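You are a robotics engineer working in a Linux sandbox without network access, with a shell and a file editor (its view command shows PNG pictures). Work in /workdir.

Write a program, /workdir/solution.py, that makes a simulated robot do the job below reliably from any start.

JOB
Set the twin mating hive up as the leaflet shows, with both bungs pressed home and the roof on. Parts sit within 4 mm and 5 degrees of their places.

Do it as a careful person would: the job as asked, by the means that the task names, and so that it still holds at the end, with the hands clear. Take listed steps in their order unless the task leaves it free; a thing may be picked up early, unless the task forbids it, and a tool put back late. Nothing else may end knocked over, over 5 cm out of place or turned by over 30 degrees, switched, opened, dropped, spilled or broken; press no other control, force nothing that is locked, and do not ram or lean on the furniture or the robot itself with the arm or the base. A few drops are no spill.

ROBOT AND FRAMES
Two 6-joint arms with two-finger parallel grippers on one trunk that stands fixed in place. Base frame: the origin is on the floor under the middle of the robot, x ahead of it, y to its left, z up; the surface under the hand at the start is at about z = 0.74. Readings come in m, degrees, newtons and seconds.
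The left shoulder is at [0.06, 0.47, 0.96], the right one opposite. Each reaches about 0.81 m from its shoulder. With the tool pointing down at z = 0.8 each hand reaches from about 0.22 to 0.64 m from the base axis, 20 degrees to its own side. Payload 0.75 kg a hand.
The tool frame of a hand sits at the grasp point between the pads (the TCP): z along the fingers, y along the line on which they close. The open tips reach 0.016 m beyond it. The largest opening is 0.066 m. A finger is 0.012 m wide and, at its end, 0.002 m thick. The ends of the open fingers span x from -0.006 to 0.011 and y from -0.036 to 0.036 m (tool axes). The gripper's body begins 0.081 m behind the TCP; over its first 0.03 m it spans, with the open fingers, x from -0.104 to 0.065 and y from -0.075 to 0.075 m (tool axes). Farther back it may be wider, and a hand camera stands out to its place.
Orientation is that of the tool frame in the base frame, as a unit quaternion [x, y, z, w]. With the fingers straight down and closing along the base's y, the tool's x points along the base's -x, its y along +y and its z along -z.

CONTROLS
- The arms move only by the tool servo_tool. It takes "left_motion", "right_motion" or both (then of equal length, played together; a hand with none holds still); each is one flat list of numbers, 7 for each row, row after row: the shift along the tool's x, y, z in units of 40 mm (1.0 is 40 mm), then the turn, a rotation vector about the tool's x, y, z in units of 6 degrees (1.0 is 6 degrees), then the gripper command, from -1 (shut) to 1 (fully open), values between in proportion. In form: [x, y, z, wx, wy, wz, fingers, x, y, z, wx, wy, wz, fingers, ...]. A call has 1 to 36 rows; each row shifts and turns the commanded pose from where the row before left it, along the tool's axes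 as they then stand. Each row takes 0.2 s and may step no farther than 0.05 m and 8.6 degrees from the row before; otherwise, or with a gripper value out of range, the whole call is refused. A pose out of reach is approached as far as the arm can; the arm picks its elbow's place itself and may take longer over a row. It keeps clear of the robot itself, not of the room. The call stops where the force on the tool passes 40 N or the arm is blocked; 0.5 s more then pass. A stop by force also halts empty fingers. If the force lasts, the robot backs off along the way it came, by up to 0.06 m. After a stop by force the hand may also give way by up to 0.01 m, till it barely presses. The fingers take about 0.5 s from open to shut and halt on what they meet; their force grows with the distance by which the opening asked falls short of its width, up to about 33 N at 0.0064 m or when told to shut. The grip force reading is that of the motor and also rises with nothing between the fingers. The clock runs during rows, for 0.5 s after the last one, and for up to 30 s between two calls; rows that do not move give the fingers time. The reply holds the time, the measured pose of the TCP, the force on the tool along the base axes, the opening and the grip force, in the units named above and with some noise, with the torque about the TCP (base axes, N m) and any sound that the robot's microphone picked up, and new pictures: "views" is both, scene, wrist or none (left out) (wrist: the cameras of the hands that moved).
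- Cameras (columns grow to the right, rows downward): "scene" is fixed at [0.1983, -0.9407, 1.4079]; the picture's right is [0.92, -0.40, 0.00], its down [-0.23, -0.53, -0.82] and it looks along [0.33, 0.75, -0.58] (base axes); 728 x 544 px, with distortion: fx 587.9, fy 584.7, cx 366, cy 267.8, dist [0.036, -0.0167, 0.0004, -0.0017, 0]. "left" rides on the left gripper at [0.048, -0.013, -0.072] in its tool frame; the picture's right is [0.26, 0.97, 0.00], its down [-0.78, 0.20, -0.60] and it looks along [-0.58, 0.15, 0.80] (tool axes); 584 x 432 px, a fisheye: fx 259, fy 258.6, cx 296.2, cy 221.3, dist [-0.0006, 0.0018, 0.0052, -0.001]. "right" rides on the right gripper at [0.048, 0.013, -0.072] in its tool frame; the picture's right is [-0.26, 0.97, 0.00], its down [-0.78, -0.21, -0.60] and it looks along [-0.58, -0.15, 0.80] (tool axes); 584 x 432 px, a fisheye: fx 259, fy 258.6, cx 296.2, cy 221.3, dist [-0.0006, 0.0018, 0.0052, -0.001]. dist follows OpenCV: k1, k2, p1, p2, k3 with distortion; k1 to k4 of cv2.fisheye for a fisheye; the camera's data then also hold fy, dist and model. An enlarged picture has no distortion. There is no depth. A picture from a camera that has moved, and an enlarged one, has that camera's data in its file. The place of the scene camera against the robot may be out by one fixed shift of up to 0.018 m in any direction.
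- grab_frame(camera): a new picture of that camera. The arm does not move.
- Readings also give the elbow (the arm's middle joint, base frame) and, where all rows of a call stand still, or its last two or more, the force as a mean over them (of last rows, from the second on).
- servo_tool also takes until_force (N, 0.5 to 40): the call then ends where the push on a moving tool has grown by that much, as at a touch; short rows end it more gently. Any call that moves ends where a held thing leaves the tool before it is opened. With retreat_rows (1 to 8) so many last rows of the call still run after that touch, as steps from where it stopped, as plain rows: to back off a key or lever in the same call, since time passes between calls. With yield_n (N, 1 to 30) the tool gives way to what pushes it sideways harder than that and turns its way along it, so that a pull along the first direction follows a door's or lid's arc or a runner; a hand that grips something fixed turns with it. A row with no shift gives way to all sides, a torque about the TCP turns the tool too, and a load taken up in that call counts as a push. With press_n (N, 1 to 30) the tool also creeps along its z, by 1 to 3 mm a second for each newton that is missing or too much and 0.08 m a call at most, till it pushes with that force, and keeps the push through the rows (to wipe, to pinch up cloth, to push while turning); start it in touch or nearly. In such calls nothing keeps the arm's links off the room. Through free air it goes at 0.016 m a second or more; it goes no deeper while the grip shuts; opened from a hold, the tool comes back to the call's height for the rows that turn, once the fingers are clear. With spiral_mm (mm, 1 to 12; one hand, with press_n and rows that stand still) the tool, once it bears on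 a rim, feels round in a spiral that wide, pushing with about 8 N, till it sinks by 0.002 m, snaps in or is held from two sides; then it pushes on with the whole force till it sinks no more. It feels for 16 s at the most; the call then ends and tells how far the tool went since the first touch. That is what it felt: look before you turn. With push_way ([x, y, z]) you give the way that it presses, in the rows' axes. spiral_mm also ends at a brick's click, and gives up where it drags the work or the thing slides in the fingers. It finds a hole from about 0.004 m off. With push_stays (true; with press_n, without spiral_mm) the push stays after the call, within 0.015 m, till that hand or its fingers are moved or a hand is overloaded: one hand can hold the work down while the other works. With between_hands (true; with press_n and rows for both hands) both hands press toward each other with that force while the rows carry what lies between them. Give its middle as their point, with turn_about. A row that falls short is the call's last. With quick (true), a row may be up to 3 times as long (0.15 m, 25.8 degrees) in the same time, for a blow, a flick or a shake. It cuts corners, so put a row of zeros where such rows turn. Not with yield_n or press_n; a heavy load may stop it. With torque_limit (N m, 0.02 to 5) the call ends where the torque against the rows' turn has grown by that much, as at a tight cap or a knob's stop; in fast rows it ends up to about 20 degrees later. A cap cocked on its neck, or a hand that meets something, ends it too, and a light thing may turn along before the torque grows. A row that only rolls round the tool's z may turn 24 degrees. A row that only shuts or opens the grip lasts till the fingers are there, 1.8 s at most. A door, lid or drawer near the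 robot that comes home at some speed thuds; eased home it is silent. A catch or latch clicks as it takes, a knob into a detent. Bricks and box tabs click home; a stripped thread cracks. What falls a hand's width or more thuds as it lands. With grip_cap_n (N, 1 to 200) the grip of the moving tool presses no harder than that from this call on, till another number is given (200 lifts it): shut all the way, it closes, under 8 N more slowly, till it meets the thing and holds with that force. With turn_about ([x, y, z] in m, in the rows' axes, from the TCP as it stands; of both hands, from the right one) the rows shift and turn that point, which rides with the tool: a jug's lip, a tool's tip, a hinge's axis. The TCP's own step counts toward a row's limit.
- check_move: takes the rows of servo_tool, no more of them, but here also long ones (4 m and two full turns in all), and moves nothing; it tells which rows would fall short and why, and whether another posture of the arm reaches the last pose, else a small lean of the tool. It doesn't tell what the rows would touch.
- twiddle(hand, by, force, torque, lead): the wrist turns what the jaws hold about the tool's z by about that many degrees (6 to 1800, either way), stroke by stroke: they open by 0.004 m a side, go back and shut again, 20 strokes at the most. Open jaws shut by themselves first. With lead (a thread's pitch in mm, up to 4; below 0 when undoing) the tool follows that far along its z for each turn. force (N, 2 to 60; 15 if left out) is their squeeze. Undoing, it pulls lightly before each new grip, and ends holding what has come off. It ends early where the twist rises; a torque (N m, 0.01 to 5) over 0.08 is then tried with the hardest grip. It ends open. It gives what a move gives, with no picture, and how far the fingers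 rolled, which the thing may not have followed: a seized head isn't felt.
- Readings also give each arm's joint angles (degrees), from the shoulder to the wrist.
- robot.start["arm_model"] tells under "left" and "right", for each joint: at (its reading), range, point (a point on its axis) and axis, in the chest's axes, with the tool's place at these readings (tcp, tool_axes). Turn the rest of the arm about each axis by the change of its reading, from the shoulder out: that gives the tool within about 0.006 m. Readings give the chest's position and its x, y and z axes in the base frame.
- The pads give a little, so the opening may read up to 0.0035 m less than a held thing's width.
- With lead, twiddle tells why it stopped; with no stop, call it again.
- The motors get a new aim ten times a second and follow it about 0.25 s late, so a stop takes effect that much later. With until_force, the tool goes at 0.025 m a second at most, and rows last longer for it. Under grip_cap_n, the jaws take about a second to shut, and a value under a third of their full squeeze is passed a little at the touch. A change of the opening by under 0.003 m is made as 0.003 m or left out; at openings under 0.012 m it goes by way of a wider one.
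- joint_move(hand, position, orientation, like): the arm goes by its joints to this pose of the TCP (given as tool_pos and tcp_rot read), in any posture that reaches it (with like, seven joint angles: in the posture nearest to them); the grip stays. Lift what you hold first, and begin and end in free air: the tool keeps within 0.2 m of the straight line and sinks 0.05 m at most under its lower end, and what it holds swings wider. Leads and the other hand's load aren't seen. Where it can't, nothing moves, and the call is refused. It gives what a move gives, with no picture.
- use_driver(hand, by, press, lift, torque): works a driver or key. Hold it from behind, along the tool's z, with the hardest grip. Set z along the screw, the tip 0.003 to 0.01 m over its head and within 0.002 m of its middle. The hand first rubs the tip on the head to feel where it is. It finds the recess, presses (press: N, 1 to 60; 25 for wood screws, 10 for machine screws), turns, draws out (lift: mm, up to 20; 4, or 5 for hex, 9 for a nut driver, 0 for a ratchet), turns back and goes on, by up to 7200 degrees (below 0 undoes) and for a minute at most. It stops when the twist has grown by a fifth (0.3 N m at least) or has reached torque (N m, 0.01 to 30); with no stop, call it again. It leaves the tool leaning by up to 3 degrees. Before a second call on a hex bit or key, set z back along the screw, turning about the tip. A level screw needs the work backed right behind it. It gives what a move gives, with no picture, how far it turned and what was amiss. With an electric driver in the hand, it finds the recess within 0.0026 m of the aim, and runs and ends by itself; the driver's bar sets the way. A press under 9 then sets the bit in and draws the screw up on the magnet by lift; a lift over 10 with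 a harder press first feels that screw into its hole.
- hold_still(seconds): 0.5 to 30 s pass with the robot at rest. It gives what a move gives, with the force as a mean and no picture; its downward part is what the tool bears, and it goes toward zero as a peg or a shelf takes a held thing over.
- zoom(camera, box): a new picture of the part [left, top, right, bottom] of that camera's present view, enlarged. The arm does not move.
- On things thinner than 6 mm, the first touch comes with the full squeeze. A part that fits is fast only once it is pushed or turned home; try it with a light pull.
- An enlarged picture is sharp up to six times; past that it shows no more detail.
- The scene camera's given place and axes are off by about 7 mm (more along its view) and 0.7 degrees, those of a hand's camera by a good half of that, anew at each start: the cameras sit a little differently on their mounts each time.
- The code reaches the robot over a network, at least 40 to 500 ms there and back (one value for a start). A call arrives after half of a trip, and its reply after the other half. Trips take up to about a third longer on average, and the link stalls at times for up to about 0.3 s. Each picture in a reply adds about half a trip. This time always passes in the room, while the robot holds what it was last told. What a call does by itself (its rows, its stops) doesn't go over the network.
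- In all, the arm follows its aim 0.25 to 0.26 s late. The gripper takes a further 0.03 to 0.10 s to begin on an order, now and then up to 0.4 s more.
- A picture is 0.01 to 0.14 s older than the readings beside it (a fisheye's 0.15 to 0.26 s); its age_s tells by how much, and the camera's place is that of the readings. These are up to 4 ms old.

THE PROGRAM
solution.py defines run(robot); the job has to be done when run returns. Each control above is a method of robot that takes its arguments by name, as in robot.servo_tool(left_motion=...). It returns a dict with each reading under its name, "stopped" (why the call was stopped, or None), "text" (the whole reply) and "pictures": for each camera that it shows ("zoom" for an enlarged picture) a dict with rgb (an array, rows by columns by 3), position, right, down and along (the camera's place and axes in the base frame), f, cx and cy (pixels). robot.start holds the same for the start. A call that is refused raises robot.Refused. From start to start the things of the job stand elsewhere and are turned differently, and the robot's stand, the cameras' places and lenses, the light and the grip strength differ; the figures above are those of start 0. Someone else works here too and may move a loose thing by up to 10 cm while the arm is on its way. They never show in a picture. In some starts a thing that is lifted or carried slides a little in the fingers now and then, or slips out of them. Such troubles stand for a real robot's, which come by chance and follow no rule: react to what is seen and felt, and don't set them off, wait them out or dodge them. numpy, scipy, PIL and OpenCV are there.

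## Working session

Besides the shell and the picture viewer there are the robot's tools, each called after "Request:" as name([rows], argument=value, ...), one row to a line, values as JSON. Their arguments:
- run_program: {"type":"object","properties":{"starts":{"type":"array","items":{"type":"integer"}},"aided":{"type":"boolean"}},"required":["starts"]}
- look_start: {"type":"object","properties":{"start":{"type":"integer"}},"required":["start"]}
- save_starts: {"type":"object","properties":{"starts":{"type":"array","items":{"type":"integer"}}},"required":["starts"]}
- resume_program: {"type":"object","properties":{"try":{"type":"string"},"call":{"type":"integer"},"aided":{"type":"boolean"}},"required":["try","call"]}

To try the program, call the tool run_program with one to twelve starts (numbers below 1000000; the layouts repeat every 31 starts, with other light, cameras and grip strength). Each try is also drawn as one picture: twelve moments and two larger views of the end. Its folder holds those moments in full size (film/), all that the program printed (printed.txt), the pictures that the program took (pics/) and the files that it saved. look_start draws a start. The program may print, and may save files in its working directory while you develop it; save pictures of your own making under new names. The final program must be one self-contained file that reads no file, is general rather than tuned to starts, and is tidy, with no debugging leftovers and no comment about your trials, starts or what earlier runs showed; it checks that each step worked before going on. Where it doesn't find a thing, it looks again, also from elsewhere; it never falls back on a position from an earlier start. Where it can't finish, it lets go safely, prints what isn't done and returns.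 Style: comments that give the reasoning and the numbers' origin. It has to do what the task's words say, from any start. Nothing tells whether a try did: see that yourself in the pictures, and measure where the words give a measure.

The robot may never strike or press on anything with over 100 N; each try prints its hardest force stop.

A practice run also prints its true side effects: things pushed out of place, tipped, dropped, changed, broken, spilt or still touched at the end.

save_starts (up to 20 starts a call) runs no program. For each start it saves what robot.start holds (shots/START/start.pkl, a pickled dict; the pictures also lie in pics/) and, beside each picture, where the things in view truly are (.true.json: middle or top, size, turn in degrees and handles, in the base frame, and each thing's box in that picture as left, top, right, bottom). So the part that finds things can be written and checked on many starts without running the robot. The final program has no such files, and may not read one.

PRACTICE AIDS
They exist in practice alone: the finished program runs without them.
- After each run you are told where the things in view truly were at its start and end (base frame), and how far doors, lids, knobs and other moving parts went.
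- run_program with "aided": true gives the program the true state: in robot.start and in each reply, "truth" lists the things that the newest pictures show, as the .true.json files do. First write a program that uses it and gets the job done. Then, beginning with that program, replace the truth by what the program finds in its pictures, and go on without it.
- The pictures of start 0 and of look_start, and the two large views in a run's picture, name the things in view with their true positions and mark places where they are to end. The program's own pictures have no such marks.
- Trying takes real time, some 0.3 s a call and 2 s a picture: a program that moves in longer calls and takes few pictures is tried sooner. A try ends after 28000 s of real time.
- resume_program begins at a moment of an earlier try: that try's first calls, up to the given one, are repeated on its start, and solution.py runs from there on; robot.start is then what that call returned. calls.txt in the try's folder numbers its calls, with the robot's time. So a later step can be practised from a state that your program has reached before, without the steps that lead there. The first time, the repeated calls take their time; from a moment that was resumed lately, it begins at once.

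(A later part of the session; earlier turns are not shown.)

View /workdir/v/a.png

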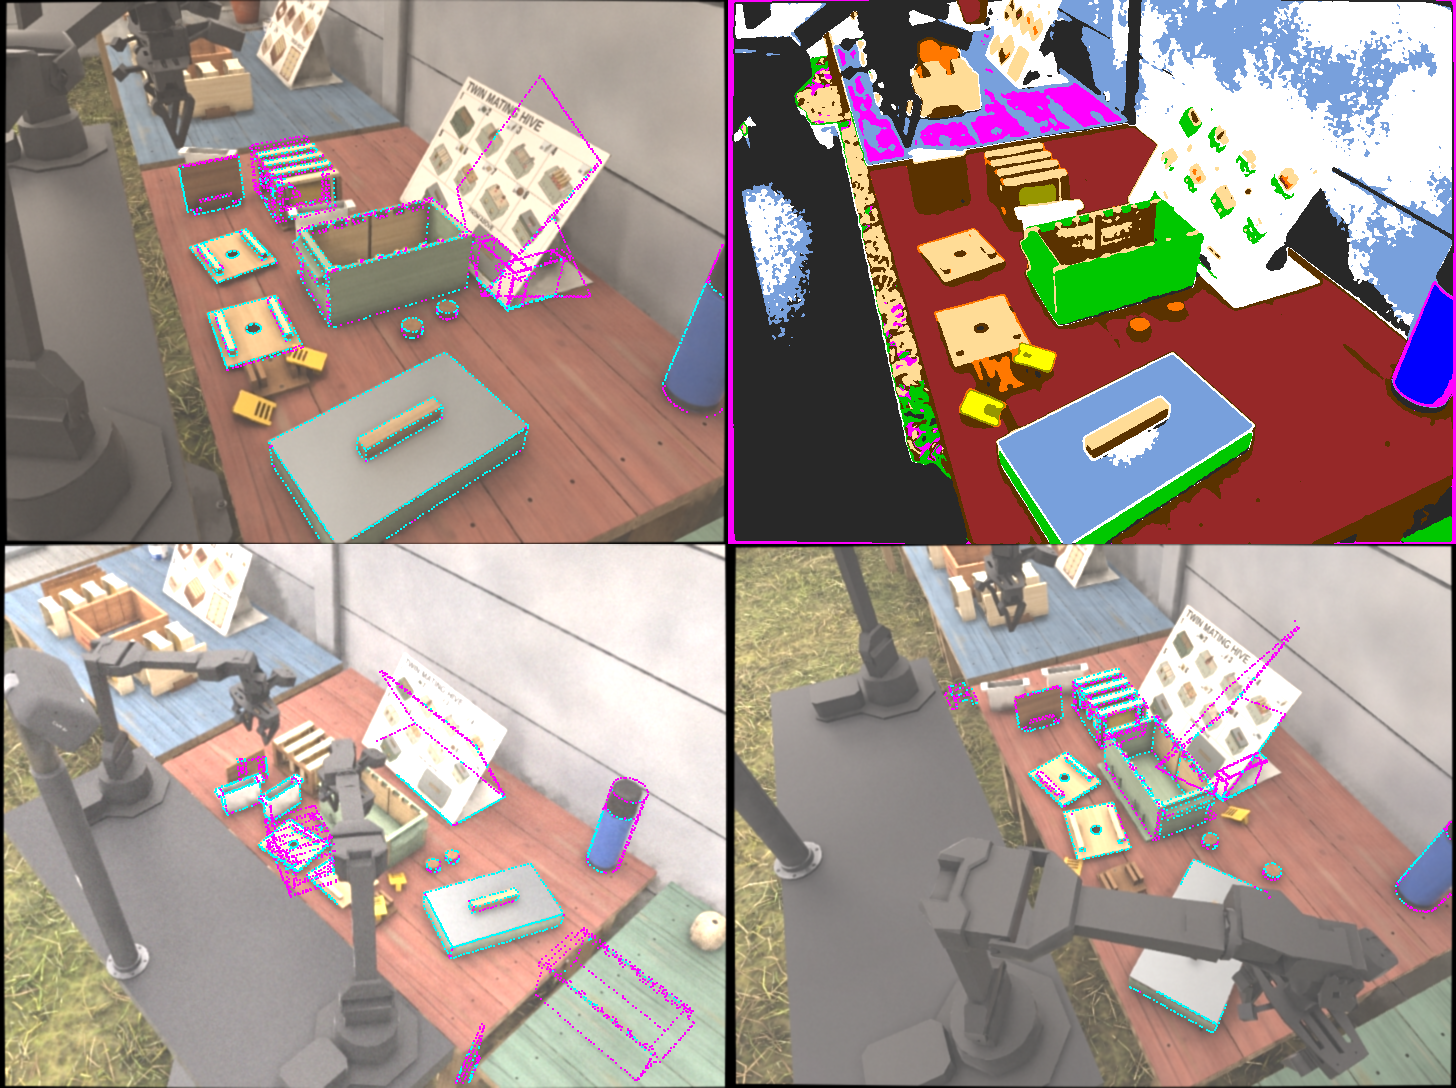

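```bash
cd /workdir; ls; wc -l src/*.py; cat src/00_head.py src/10_geometry.py src/20_shapes.py
```

```text
build.py
dev
dump.py
mont.py
pics
runs
shots
solution.py
src
start0
v
    8 src/00_head.py
   95 src/10_geometry.py
  185 src/20_shapes.py
   75 src/30_arms.py
   84 src/40_belief.py
  213 src/50_vision.py
  140 src/60_world.py
  136 src/62_search.py
  936 total
"""Sets up the twin mating hive as its leaflet shows."""

import itertools

import cv2
import numpy as np
from scipy.spatial import ConvexHull
from scipy.spatial.transform import Rotation


# ---------------------------------------------------------------------------------------------
# Rigid motions.  A pose is a 4 x 4 matrix; a small motion is (shift, rotation vector).
# ---------------------------------------------------------------------------------------------

MM = 0.001
DEG = np.pi / 180
UP = np.array([0.0, 0.0, 1.0])


def unit(v):
    v = np.asarray(v, float)
    return v / np.maximum(np.linalg.norm(v, axis=-1, keepdims=True), 1e-12)


def pose(R=None, p=None):
    """A pose, or a stack of poses, from rotations and places."""
    R = np.eye(3) if R is None else np.asarray(R, float)
    p = np.zeros(3) if p is None else np.asarray(p, float)
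    M = np.zeros(np.broadcast_shapes(R.shape[:-2], p.shape[:-1]) + (4, 4))
    M[..., :3, :3], M[..., :3, 3], M[..., 3, 3] = R, p, 1
    return M


def turn(axis, angle):
    """Rotation(s) about the x (0), y (1) or z (2) axis."""
    c, s = np.cos(angle), np.sin(angle)
    R = np.zeros(np.shape(angle) + (3, 3))
    i, j = (axis + 1) % 3, (axis + 2) % 3
    R[..., axis, axis], R[..., i, i], R[..., j, j], R[..., i, j], R[..., j, i] = 1, c, c, -s, s
    return R


def shift(x=0.0, y=0.0, z=0.0):
    return pose(p=(x, y, z))


def standing(x, y, z, yaw):
    """The pose of an upright thing."""
    return pose(turn(2, yaw), np.stack(np.broadcast_arrays(x, y, z), -1))


HALF_TURN = standing(0, 0, 0, np.pi)


def yaw_of(M):
    return np.arctan2(M[..., 1, 0], M[..., 0, 0])


def wrap(angle):
    return (angle + np.pi) % (2 * np.pi) - np.pi


def inverse(M):
    R = np.swapaxes(M[..., :3, :3], -1, -2)
    return pose(R, -(R @ M[..., :3, 3:])[..., 0])


def apply(M, points):
    return points @ np.swapaxes(M[..., :3, :3], -1, -2) + M[..., None, :3, 3].reshape(
        M.shape[:-2] + (1,) * (np.ndim(points) > 1) + (3,))


def motion(d):
    """The pose that a shift and a rotation vector describe."""
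    d = np.asarray(d, float)
    return pose(Rotation.from_rotvec(d[..., 3:]).as_matrix(), d[..., :3])


def difference(A, B):
    """The motion, in A's own axes, that takes A to B."""
    D = inverse(A) @ B
    return np.concatenate([D[..., :3, 3], Rotation.from_matrix(D[..., :3, :3]).as_rotvec()], -1)


def gap(A, B):
    """Distance and angle between two poses."""
    d = difference(A, B)
    return np.linalg.norm(d[..., :3], axis=-1), np.linalg.norm(d[..., 3:], axis=-1)


def blend(A, B, fractions):
    """Poses on the straight way from A to B."""
    return A @ motion(np.outer(fractions, difference(A, B)))


def skew(v):
    return np.cross(np.eye(3), v)


def adjoint(M):
    """Turns a small motion in M's own axes into the same motion in the base frame."""
    R = M[:3, :3]
    return np.block([[R, skew(M[:3, 3]) @ R], [np.zeros((3, 3)), R]])


# ---------------------------------------------------------------------------------------------
# The things' shapes, as unions of convex pieces.  All sizes are in mm; they were measured by
# fitting the pieces' edges to enlarged pictures taken from several sides.
# ---------------------------------------------------------------------------------------------

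TABLE_Z = 0.74
BENCH, GREEN, WOOD, BROWN, CORK, WAX, WHITE, YELLOW, SLATE, METAL, DARK, OTHER, BLUE = range(13)


def block(x0, x1, y0, y1, z0, z1, paint, bevel=(0, 0)):
    """A box; bevel takes so much off its upper edges at x0 and at x1."""
    side = [(x0, z0), (x1, z0), (x0, z1 - bevel[0]), (x0 + bevel[0], z1),
            (x1, z1 - bevel[1]), (x1 - bevel[1], z1)]
    return prism(side, y0, y1, paint)


def prism(outline, y0, y1, paint):
    """A convex outline in x and z, drawn out along y."""
    return [(np.array([(x, y, z) for x, z in outline for y in (y0, y1)], float), paint)]


def drum(rings, paint, sides=24):
    """A round piece from its (radius, height) rings."""
    angles = np.arange(sides) * 2 * np.pi / sides
    return [(np.array([(r * np.cos(a), r * np.sin(a), z) for r, z in rings for a in angles]), paint)]


def mirrored(pieces, axes):
    """The pieces together with their mirror images along the named axes."""
    for axis in axes:
        flip = np.where(np.arange(3) == "xyz".index(axis), -1, 1)
        pieces = pieces + [(corners * flip, paint) for corners, paint in pieces]
    return pieces


def shifted(pieces, x=0, y=0, z=0):
    return [(corners + [x, y, z], paint) for corners, paint in pieces]


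class Shape:
    """Convex pieces, prepared for ray casting, for edge matching and for distance queries."""

    def __init__(self, pieces, solid=None, edges=None):
        planes, owner, paints, spans = [], [], [], []
        for index, (corners, paint) in enumerate(pieces):
            hull = ConvexHull(corners)
            faces = hull.equations[np.unique(hull.equations.round(4) + 0.0, axis=0, return_index=True)[1]]
            corners = corners[hull.vertices]
            on = abs(corners @ faces[:, :3].T + faces[:, 3]) < 1e-3
            # Two corners that share two faces span an edge.
            spans += [sorted((tuple(corners[i]), tuple(corners[j])))
                      for i, j in zip(*np.nonzero(np.triu(on.astype(int) @ on.T >= 2, 1)))]
            planes.append(faces)
            owner += [index] * len(faces)
            paints += [paint] * len(faces)
        planes = np.vstack(planes)
        self.normals, self.offsets = planes[:, :3], -planes[:, 3] * MM
        self.owner, self.paints = np.array(owner), np.array(paints)
        self.starts = np.flatnonzero(np.diff(self.owner, prepend=-1))

        # Every edge gets a point each millimetre; those buried between pieces can never be seen.
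        points, tangents = [np.zeros((0, 3))], [np.zeros((0, 3))]
        for a, b in np.array(spans if edges is None else edges):
            count = max(1, round(np.linalg.norm(b - a)))
            points.append(a + np.outer((np.arange(count) + 0.5) / count, b - a))
            tangents.append(np.tile(unit(b - a), (count, 1)))
        points, tangents = np.vstack(points), np.vstack(tangents)
        across = unit(np.cross(tangents, [0.48, 0.6, 0.64]))
        ring = [np.cos(a) * across + np.sin(a) * np.cross(tangents, across) for a in np.arange(8) * np.pi / 4]
        exposed = ~np.all([self.contains((points + 0.2 * d) * MM) for d in ring], axis=0)
        keep = np.sort(np.unique(points[exposed].round(1), axis=0, return_index=True)[1])
        self.points, self.tangents = points[exposed][keep] * MM, tangents[exposed][keep]
        # Golden-ratio ranks: the points below any rank lie evenly along every edge.
        self.ranks = np.arange(len(keep)) * 0.6180339887 % 1

        self.pieces = pieces
        every = np.vstack([corners for corners, _ in pieces]) * MM
        self.hull = every[ConvexHull(every).vertices]
        self.low, self.high = every.min(0), every.max(0)
        self.centre, self.radius = (self.low + self.high) / 2, np.linalg.norm(self.high - self.low) / 2
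        self.corners = np.array(list(itertools.product(*zip(self.low, self.high))))
        solid = [corners * MM for corners, _ in solid or pieces]
        self.box_middles = np.array([(c.max(0) + c.min(0)) / 2 for c in solid], np.float32)
        self.box_halves = np.array([(c.max(0) - c.min(0)) / 2 for c in solid], np.float32)

    def contains(self, points):
        outside = points @ self.normals.T - self.offsets
        return (np.maximum.reduceat(outside, self.starts, axis=1) < 0).any(1)

    def cast(self, origin, rays):
        """Inverse distance (0 for a miss) and face of the first hit of rays from one origin.

        The inverse distance to a plane is linear in the ray, so one product gives them all: a
        ray is inside a piece behind its last front plane and before its first back plane.
        """
        room = self.offsets - self.normals @ origin
        room[abs(room) < 1e-9] = 1e-9
        front = room < 0
        seen = np.add.reduceat(front, self.starts)[self.owner] > 0
        slopes = (self.normals / room[:, None]).astype(np.float32)
        rays = rays.astype(np.float32).T
        faces, backs = np.flatnonzero(front), np.flatnonzero(~front & seen)
        if not len(faces):
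            return np.zeros(rays.shape[1]), np.zeros(rays.shape[1], int)
        first = np.flatnonzero(np.diff(self.owner[faces], prepend=-1))
        back_first = np.flatnonzero(np.diff(self.owner[backs], prepend=-1))
        entries, exits = slopes[faces] @ rays, slopes[backs] @ rays
        best, face = np.zeros(rays.shape[1], np.float32), np.zeros(rays.shape[1], int)
        for a, b, c, d in zip(first, [*first[1:], len(faces)], back_first, [*back_first[1:], len(backs)]):
            enter = entries[a:b].min(0)
            hit = np.flatnonzero((enter > best) & (enter > exits[c:d].max(0)))
            best[hit], face[hit] = enter[hit], faces[a + entries[a:b, hit].argmin(0)]
        return best, face

    def distance(self, points):
        """Distance of points from the thing's solid boxes; negative inside."""
        best = np.full(len(points), np.inf, np.float32)
        points = np.ascontiguousarray(points.T, np.float32)
        for middle, half in zip(self.box_middles, self.box_halves):
            beyond = abs(points - middle[:, None]) - half[:, None]
            outside = np.sqrt((np.maximum(beyond, 0) ** 2).sum(0))
            np.minimum(best, outside + np.minimum(beyond.max(0), 0), out=best)
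        return best


# The hive's frame: x along its length, the front with the entrances towards -y, z = 0 below.
FRAME_SLOTS, FEEDER_SLOTS = (-57.5, -22.5, 22.5, 57.5), (-94.5, 94.5)
ENTRANCES, COVER_PLACES = (-60, 60), (-61.5, 61.5)
FLOOR, LEDGE, RIM = 10, 104, 115
# Things that come on a stand are looked for together with it.
GROUPS = {"full rack": [("rack", (0, 0, 0))] + [("frame", (0, y, 14)) for y in (-72, -24, 24, 72)],
          "standing divider": [("divider stand", (0, 0, 0)), ("divider", (0, 0, 8))]}


def make_shapes():
    runner = block(21, 26, -76, -72, FLOOR, 42, METAL) + block(16, 26, -78.5, -76, FLOOR, 42, METAL)
    liner = (block(3.5, 134, 60, 67, FLOOR, LEDGE, WOOD) + block(110.2, 134, 60, 67, LEDGE, RIM, WOOD, (2, 0))
             + sum((block(a, b, 60, 67, LEDGE, RIM, WOOD, (2, 2))
                    for a, b in ((3.5, 10.8), (34.2, 45.8), (69.2, 78.8))), []))
    floor = block(-134, 134, -92, 72, 0, FLOOR, GREEN)
    ends = mirrored(block(122, 134, -60, 60, FLOOR, RIM, GREEN) + block(134, 149, -60, 60, 86, 100, GREEN), "x")
    hive = Shape(
        floor + ends + mirrored(liner, "xy") + mirrored(shifted(mirrored(runner, "x"), ENTRANCES[1]), "x")
        + mirrored(block(-134, 134, 67, 72, FLOOR, RIM, GREEN) + block(-3.5, 3.5, 64, 67, FLOOR, RIM, WOOD), "y"),
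        floor + ends + mirrored(block(-134, 134, 60, 72, FLOOR, RIM, GREEN), "y")
        + mirrored(shifted(mirrored(block(16, 26, -78.5, -72, FLOOR, 42, METAL), "x"), ENTRANCES[1]), "x"))

    top_bar = block(-66, 66, -11, 11, 83, 90, WOOD)
    frame = Shape(top_bar + block(-46, 46, -7, 7, 0, 6, WOOD) + block(-46, 46, -0.8, 0.8, 6, 83, WAX)
                  + mirrored(block(46, 52, -9, 9, 0, 83, WOOD), "x"))

    lugs = mirrored(block(52, 66, -15, 15, 73, 80, WHITE), "x")
    feeder = Shape(lugs + block(-52, 52, -16, 16, 0, 2.5, WHITE) + mirrored(block(-52, 52, 13.5, 16, 2.5, 80, WHITE), "y")
                   + mirrored(block(49.5, 52, -13.5, 13.5, 2.5, 80, WHITE), "x"),
                   lugs + block(-52, 52, -16, 16, 0, 80, WHITE))

    # The slide's back lies in y = 0; its tab stands out towards -y.
    tab = block(-6, 6, -23.3, -3, 37, 55, YELLOW)
    slide = Shape(tab + block(-20, 20, -3, 0, 26, 55, YELLOW)
                  + mirrored(prism([(13, 0), (18, 0), (20, 2), (20, 26), (13, 26)], -3, 0, YELLOW), "x")
                  + sum((block(-13, 13, -3, 0, z, z + 3.1, YELLOW) for z in (4.3, 11.55, 18.8)), []),
                  tab + block(-20, 20, -3, 0, 0, 55, YELLOW))

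    board = block(-61.2, 61.2, -70.5, 70.5, 4.5, 10, WOOD) + mirrored(block(40, 52, -50, 50, 10, 23.5, WOOD), "x")
    shapes = {
        "hive": hive, "frame": frame, "feeder": feeder, "slide": slide,
        "divider": Shape(block(-63.5, 63.5, -3, 3, 0, 104, BROWN)),
        "cover": Shape(board + drum([(12, 9.9), (12, 10.05)], BROWN), board),
        "bung": Shape(drum([(11.5, 0), (12, 6)], CORK) + drum([(17.5, 6), (17.5, 19)], CORK)),
        "roof": Shape(block(-145, 145, -83, 83, 0, 46, GREEN) + block(-145, 145, -83, 83, 46, 47, SLATE)
                      + block(-60, 60, -10, 10, 47, 69, WOOD)),
        "rack": Shape(block(-69, 69, -98, 98, 0, 8, BROWN) + mirrored(block(56, 68, 74, 90, 8, 84, BROWN), "xy")
                      + mirrored(block(56, 68, -90, 90, 84, 97, BROWN), "x")),
        "divider stand": Shape(block(-50, 50, -12, 12, 0, 8, BROWN) + mirrored(block(-35, 35, 3.5, 11.5, 8, 28.5, BROWN), "y")),
        "slide stand": Shape(block(-41, 41, -39, 39, 0, 8, BROWN) + mirrored(
            block(19, 28, -22, 22, 8, 28.5, BROWN) + block(32.5, 41, -22, 22, 8, 28.5, BROWN), "x")),
        "leaflet": Shape(prism([(0, 2), (150, 266), (153, 264), (4, 2)], -203, 203, WHITE) + block(0, 195, -203, 203, 0, 2, WHITE),
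                         sum((block(15 * i, 195, -203, 203, 0, 26.6 * (i + 1), WHITE) for i in range(10)), [])),
        "flask": Shape(drum([(42, 0), (42, 200)], BLUE) + drum([(42, 200), (42, 258)], DARK)),
    }
    for whole, parts in GROUPS.items():
        shapes[whole] = Shape(sum((shifted(shapes[kind].pieces, *place) for kind, place in parts), []))
    return shapes
```

```bash
cd /workdir; cat src/30_arms.py src/40_belief.py src/60_world.py
```

```text
# ---------------------------------------------------------------------------------------------
# The arms.  Lengths and ranges are those of robot.start["arm_model"]; the six angles here are
# waist, shoulder, elbow, forearm roll, wrist bend and wrist roll, with the same signs on both
# sides.  The hand's sizes come from its description and from its outline in the pictures.
# ---------------------------------------------------------------------------------------------

HANDS = ("left", "right")
SIDE = {"left": -1, "right": 1}
OTHER_HAND = {"left": "right", "right": "left"}
UPPER_ARM, FOREARM, HAND_LENGTH = np.array([0.05955, 0, 0.3]), 0.3, 0.1997
JOINT_AXES = (2, 1, 1, 2, 1, 2)
# The elbow stays clear of the stretched arm and the wrist clear of the straight one: at both the
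# robot cannot follow small steps.
LOWEST, HIGHEST = np.radians([-150, -95, 30, -165, 10, -168]), np.radians([150, 66, 165, 165, 120, 168])
FULL_OPENING = 0.066
PINCH = np.array([4.6, 0, 12.0]) * MM       # the middle of the fingertips' pads, in the tool frame


def shoulder(hand):
    return np.array([0.06, -0.47 * SIDE[hand], 0.96])


def links(angles, hand):
    """The frames behind each of the six joints and, last, the tool's."""
    angles = np.asarray(angles, float)
    steps = (shoulder(hand), np.zeros(3), UPPER_ARM, FOREARM * UP, np.zeros(3), np.zeros(3))
    frames, M = [], np.eye(4)
    for joint, step in enumerate(steps):
        M = M @ pose(turn(JOINT_AXES[joint], angles[..., joint]), step)
        frames.append(M)
    return frames + [M @ shift(z=HAND_LENGTH)]


def forward(angles, hand):
    return links(angles, hand)[-1]


def solve(tool, hand):
    """Joint angles for tool poses: elbow up, wrist bent downwards.  Too far a pose gives a straight arm."""
    wrist = tool[..., :3, 3] - tool[..., :3, 2] * HAND_LENGTH - shoulder(hand)
    upper, crook = np.linalg.norm(UPPER_ARM), np.arctan2(UPPER_ARM[0], UPPER_ARM[2])
    bend = np.arccos(np.clip(((wrist ** 2).sum(-1) - upper ** 2 - FOREARM ** 2) / (2 * upper * FOREARM), -1, 1))
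    waist = np.arctan2(wrist[..., 1], wrist[..., 0])
    lean = (np.arctan2(np.hypot(wrist[..., 0], wrist[..., 1]), wrist[..., 2])
            - np.arctan2(FOREARM * np.sin(bend), upper + FOREARM * np.cos(bend)) - crook)
    W = np.swapaxes(turn(2, waist) @ turn(1, lean + bend + crook), -1, -2) @ tool[..., :3, :3]
    return np.stack([waist, lean, bend + crook, np.arctan2(W[..., 1, 2], W[..., 0, 2]),
                     np.arccos(np.clip(W[..., 2, 2], -1, 1)), np.arctan2(W[..., 2, 1], -W[..., 2, 0])], -1)


def jacobian(angles, hand):
    """The tool's small motion, in its own axes, for a small turn of each joint."""
    frames = links(angles, hand)
    back = inverse(frames[-1])
    return np.stack([adjoint(back @ M)[:, 3 + axis] for M, axis in zip(frames, JOINT_AXES)], 1)


def make_robot_shapes():
    """A finger has y = 0 at its pad and grows outwards.  Only its three measured outlines are matched."""
    a, b, c, e = np.array([(9.69, 0.25, 15.52), (-0.37, -0.11, 14.68), (-19.62, 5.12, -40), (15.5, 14.61, -15)])
    blade = [(np.array([a, b, c, e, (9, 2, 14), (-0.4, 2, 14), (-19.6, 25, -40), (17, 6, -40), (17, 25, -40)]), DARK)]
    knuckle = block(-20, 19, 6, 36, -75, -24, DARK)
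    shapes = {}
    for side in (-1, 1):
        flip = np.array([1, side, 1])
        outlines = [(p * flip, (p + (q - p) * share) * flip) for p, q, share in ((a, b, 1), (b, c, 0.7), (a, e, 0.8))]
        shapes[side] = Shape([(corners * flip, paint) for corners, paint in blade + knuckle], edges=outlines)
    shapes["palm"] = Shape(block(-35, 35, -77, 77, -105, -75, DARK) + block(-106, -30, -25, 25, -140, -81, DARK)
                           + block(-38, 38, -38, 38, -235, -105, DARK), edges=[])
    shapes["forearm"] = Shape(block(-28, 28, -40, 40, -320, 10, DARK), edges=[])
    shapes["upper arm"] = Shape(block(-28, 28, -45, 45, 0, 325, DARK) + block(28, 80, -45, 45, 270, 325, DARK)
                                + block(-60, 60, -65, 65, -60, 50, DARK), edges=[])
    return shapes


# ---------------------------------------------------------------------------------------------
# What is believed about the world: one Kalman filter over the cameras, the hands and the things.
# Every picture tells only where a thing lies as seen from a camera; the filter shares that out.
# ---------------------------------------------------------------------------------------------

def spread(shift_mm, turn_deg):
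    """A covariance from standard deviations, each one number or one for each axis."""
    return np.diag(np.r_[np.ones(3) * shift_mm * MM, np.ones(3) * turn_deg * DEG] ** 2)


class Node:
    """A pose relative to a parent node or to the base, or else a plain list of constants."""

    def __init__(self, parent, local, index, shape):
        self.parent, self.local, self.index, self.shape = parent, local, index, shape

    def correct(self, step):
        self.local = self.local @ motion(step) if self.local.ndim == 2 else self.local + step


class Belief:
    def __init__(self):
        self.nodes, self.cov = {}, np.zeros((0, 0))

    def add(self, name, parent, local, cov, shape=None):
        """Sets a node anew, forgetting all that tied it to the others."""
        if name in self.nodes:
            index = self.nodes[name].index
        else:
            index, self.cov = slice(len(self.cov), len(self.cov) + len(cov)), np.pad(self.cov, (0, len(cov)))
        self.nodes[name] = Node(parent, local, index, shape)
        self.cov[index], self.cov[:, index] = 0, 0
        self.cov[index, index] = cov

    def pose(self, name):
        if name is None:
            return np.eye(4)
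        node = self.nodes[name]
        return self.pose(node.parent) @ node.local

    def slope(self, name):
        """How the filter's errors move a node, as a small motion in the base frame."""
        if name is None:
            return np.zeros((6, len(self.cov)))
        node = self.nodes[name]
        J = self.slope(node.parent)
        J[:, node.index] = adjoint(self.pose(name))
        return J

    def relative(self, name, frame):
        """A node's pose in another's frame, and how the filter's errors move it in its own axes."""
        M = self.pose(name)
        return inverse(self.pose(frame)) @ M, adjoint(inverse(M)) @ (self.slope(name) - self.slope(frame))

    def doubt(self, name, frame):
        H = self.relative(name, frame)[1]
        return H @ self.cov @ H.T

    def update(self, H, surprise, noise):
        gain = np.linalg.solve(H @ self.cov @ H.T + noise, H @ self.cov).T
        rest = np.eye(len(self.cov)) - gain @ H
        self.cov = rest @ self.cov @ rest.T + gain @ noise @ gain.T
        step = gain @ surprise
        for node in self.nodes.values():
            node.correct(step[node.index])

    def loosen(self, name, cov):
        index = self.nodes[name].index
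        self.cov[index, index] += cov

    def attach(self, name, parent):
        """Hands a node over to another parent without moving it."""
        node = self.nodes[name]
        node.local, H = self.relative(name, parent)
        node.parent = parent
        self.carry(name, H)

    def carry(self, name, H):
        """The node's error becomes H times the filter's errors."""
        change = np.eye(len(self.cov))
        change[self.nodes[name].index] = H
        self.cov = change @ self.cov @ change.T


# ---------------------------------------------------------------------------------------------
# The world as the program knows it: the robot's readings, the belief, and looking at things.
# ---------------------------------------------------------------------------------------------

# A hand truly lies off its reading by the joints' zero errors, a shift of the arm's foot, a shift
# of the fingers and some sag.  These constants are learnt while looking; here are their spreads.
ARM_CONSTANTS = np.r_[np.array([1.3, 0.8, 1.0, 2.5, 1.3, 1.5]) * DEG, [3.5 * MM] * 3, [0.4 * DEG] * 3,
                      [1.5 * MM] * 3, [0.7 * DEG] * 3]
ARM_REST = spread(0.9, 0.25)        # what the constants leave unexplained; it changes with the posture
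READING_NOISE = spread(0.15, 0.06)


def arm_error(angles, hand):
    """How the arm's constants move the tool, in its own axes."""
    J, frames = jacobian(angles, hand), links(angles, hand)
    # Gravity bends the elbow and the wrist as the lever of the hand's weight about each of them.
    levers = [np.cross(frames[6][:3, 3] - frames[j][:3, 3], -UP) @ frames[j][:3, JOINT_AXES[j]] / length
              for j, length in ((2, 0.5), (3, 0.2), (4, 0.2))]
    return np.hstack([J, adjoint(inverse(frames[6]) @ pose(p=shoulder(hand))), np.eye(6)[:, :3], J[:, 2:5] * levers])


def camera_pose(data):
    axes = np.array([data["right"], data["down"], data["along"]]).T
    return pose(Rotation.from_matrix(axes).as_matrix(), data["position"])


def kind_of(name):
    return name.rstrip(" 0123456789")


class Arm:
    """One arm's latest readings."""

    def __init__(self, hand, reply):
        self.hand = hand
        self.note(reply)

    def note(self, reply):
        self.read = pose(Rotation.from_quat(reply[f"{self.hand}_tcp_rot"]).as_matrix(), reply[f"{self.hand}_tool_pos"])
        self.angles = solve(self.read, self.hand)
        self.opening = reply[f"{self.hand}_grip_width"]
        self.force = np.array(reply[f"{self.hand}_wrist_force"])


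class World(Belief):
    def __init__(self, robot):
        super().__init__()
        self.robot, self.rng = robot, np.random.default_rng(0)
        self.shapes, self.robot_shapes = make_shapes(), make_robot_shapes()
        self.things = []
        self.bench = {camera: np.array([4.7, 0.31, 0.27]) for camera in robot.start["pictures"]}
        self.lenses = {camera: (data["f"], np.array([data["cx"], data["cy"]]), np.array(data["rgb"].shape[1::-1]))
                       for camera, data in robot.start["pictures"].items()}
        # The cameras' spreads are those that the robot's description gives.
        self.add("scene camera", None, camera_pose(robot.start["pictures"]["scene"]), spread([9, 9, 12], 0.6))
        self.arms = {hand: Arm(hand, robot.start) for hand in HANDS}
        for hand, arm in self.arms.items():
            self.add(f"{hand} constants", None, np.zeros(len(ARM_CONSTANTS)), np.diag(ARM_CONSTANTS ** 2))
            self.add(hand, None, arm.read, np.zeros((6, 6)))
            self.follow(hand, arm.read, arm.angles, 0)
            mount = inverse(arm.read) @ camera_pose(robot.start["pictures"][hand])
            self.add(f"{hand} camera", hand, mount, spread([2.8, 2.8, 3.8], 0.3))
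            self.set_fingers(hand)

    def follow(self, hand, read_before, angles_before, kept):
        """Moves a hand's node to its new reading; only the share `kept` of its unexplained error stays."""
        arm, node, constants = self.arms[hand], self.nodes[hand], self.nodes[f"{hand} constants"]
        change = arm_error(arm.angles, hand) - kept * arm_error(angles_before, hand)
        node.local = arm.read @ motion(kept * difference(read_before, node.local) + change @ constants.local)
        H = np.zeros((6, len(self.cov)))
        H[:, node.index], H[:, constants.index] = kept * np.eye(6), change
        self.carry(hand, H)
        self.loosen(hand, (1 - kept ** 2) * ARM_REST + READING_NOISE)

    def set_fingers(self, hand):
        for side in (-1, 1):
            self.add(f"{hand} finger {side + 1}", hand, shift(y=side * self.arms[hand].opening / 2),
                     spread([0.1, 0.2, 0.1], 0.1), self.robot_shapes[side])

    def note(self, reply):
        """Takes in the readings of a reply."""
        for hand, arm in self.arms.items():
            read, angles = arm.read, arm.angles
            arm.note(reply)
            if not np.array_equal(read, arm.read):
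                self.follow(hand, read, angles, np.exp(-np.linalg.norm(arm.angles - angles) / (50 * DEG)))
            self.set_fingers(hand)

    def reading_for(self, hand, tool):
        """What the hand has to read for it to truly lie at a pose."""
        arm, constants = self.arms[hand], self.nodes[f"{hand} constants"].local
        error = difference(arm.read, self.pose(hand))
        angles = solve(tool @ inverse(motion(error)), hand)
        error += (arm_error(angles, hand) - arm_error(arm.angles, hand)) @ constants
        return tool @ inverse(motion(error))

    def bodies(self, without=None):
        """Everything that can hide something in a picture."""
        found = [(node.shape, self.pose(name)) for name, node in self.nodes.items() if node.shape and name != without]
        for hand, arm in self.arms.items():
            frames = links(arm.angles, hand)
            found += [(self.robot_shapes["palm"], self.pose(hand)), (self.robot_shapes["forearm"], frames[3]),
                      (self.robot_shapes["upper arm"], frames[1])]
        return found

    def corners(self, *names):
        return np.vstack([apply(self.pose(name), self.nodes[name].shape.corners) for name in names])

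    def shoot(self, camera, points=None, margin=0.015):
        """An enlarged picture that holds these points, or the whole view."""
        f, middle, size = self.lenses[camera]
        low, high = np.zeros(2), size
        if points is not None:
            seen = apply(inverse(self.pose(f"{camera} camera")), points)
            off_axis = np.linalg.norm(seen[:, :2], axis=1, keepdims=True)
            angle = np.arctan2(off_axis, seen[:, 2:])
            # The scene camera is nearly a pinhole; a fisheye's radius grows with the angle itself.
            pixels = middle + f * unit(seen[:, :2]) * (np.tan(np.minimum(angle, 1.3)) if camera == "scene"
                                                       else np.minimum(angle, 0.9))
            room = f * margin / np.median(np.linalg.norm(seen, axis=1))
            low, high = pixels.min(0) - room, pixels.max(0) + room
            half = np.minimum(np.maximum((high - low) / 2, size / 12), size / 2)     # sharp up to six times
            centre = np.clip((low + high) / 2, half, size - half)
            low, high = centre - half, centre + half
        box = [int(value) for value in np.rint(np.r_[low, high])]
        return Picture(self.robot.zoom(camera=camera, box=box)["pictures"]["zoom"], camera)

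    def match(self, picture, name, extra=0):
        seen, H = self.relative(name, f"{picture.camera} camera")
        match = Match(picture, self.nodes[name].shape, seen, H @ self.cov @ H.T + extra,
                      self.pose(f"{picture.camera} camera"), self.bodies(name), self.rng)
        match.slope = H
        return match

    def absorb(self, match):
        """A match is never better than a quarter of a pixel, nor than the shapes themselves."""
        blur = np.hypot(0.1 * MM, 0.25 * np.median(match.outline.pixel_size))
        self.update(match.slope, match.motion, match.noise + spread(blur / MM, 0.1))
```

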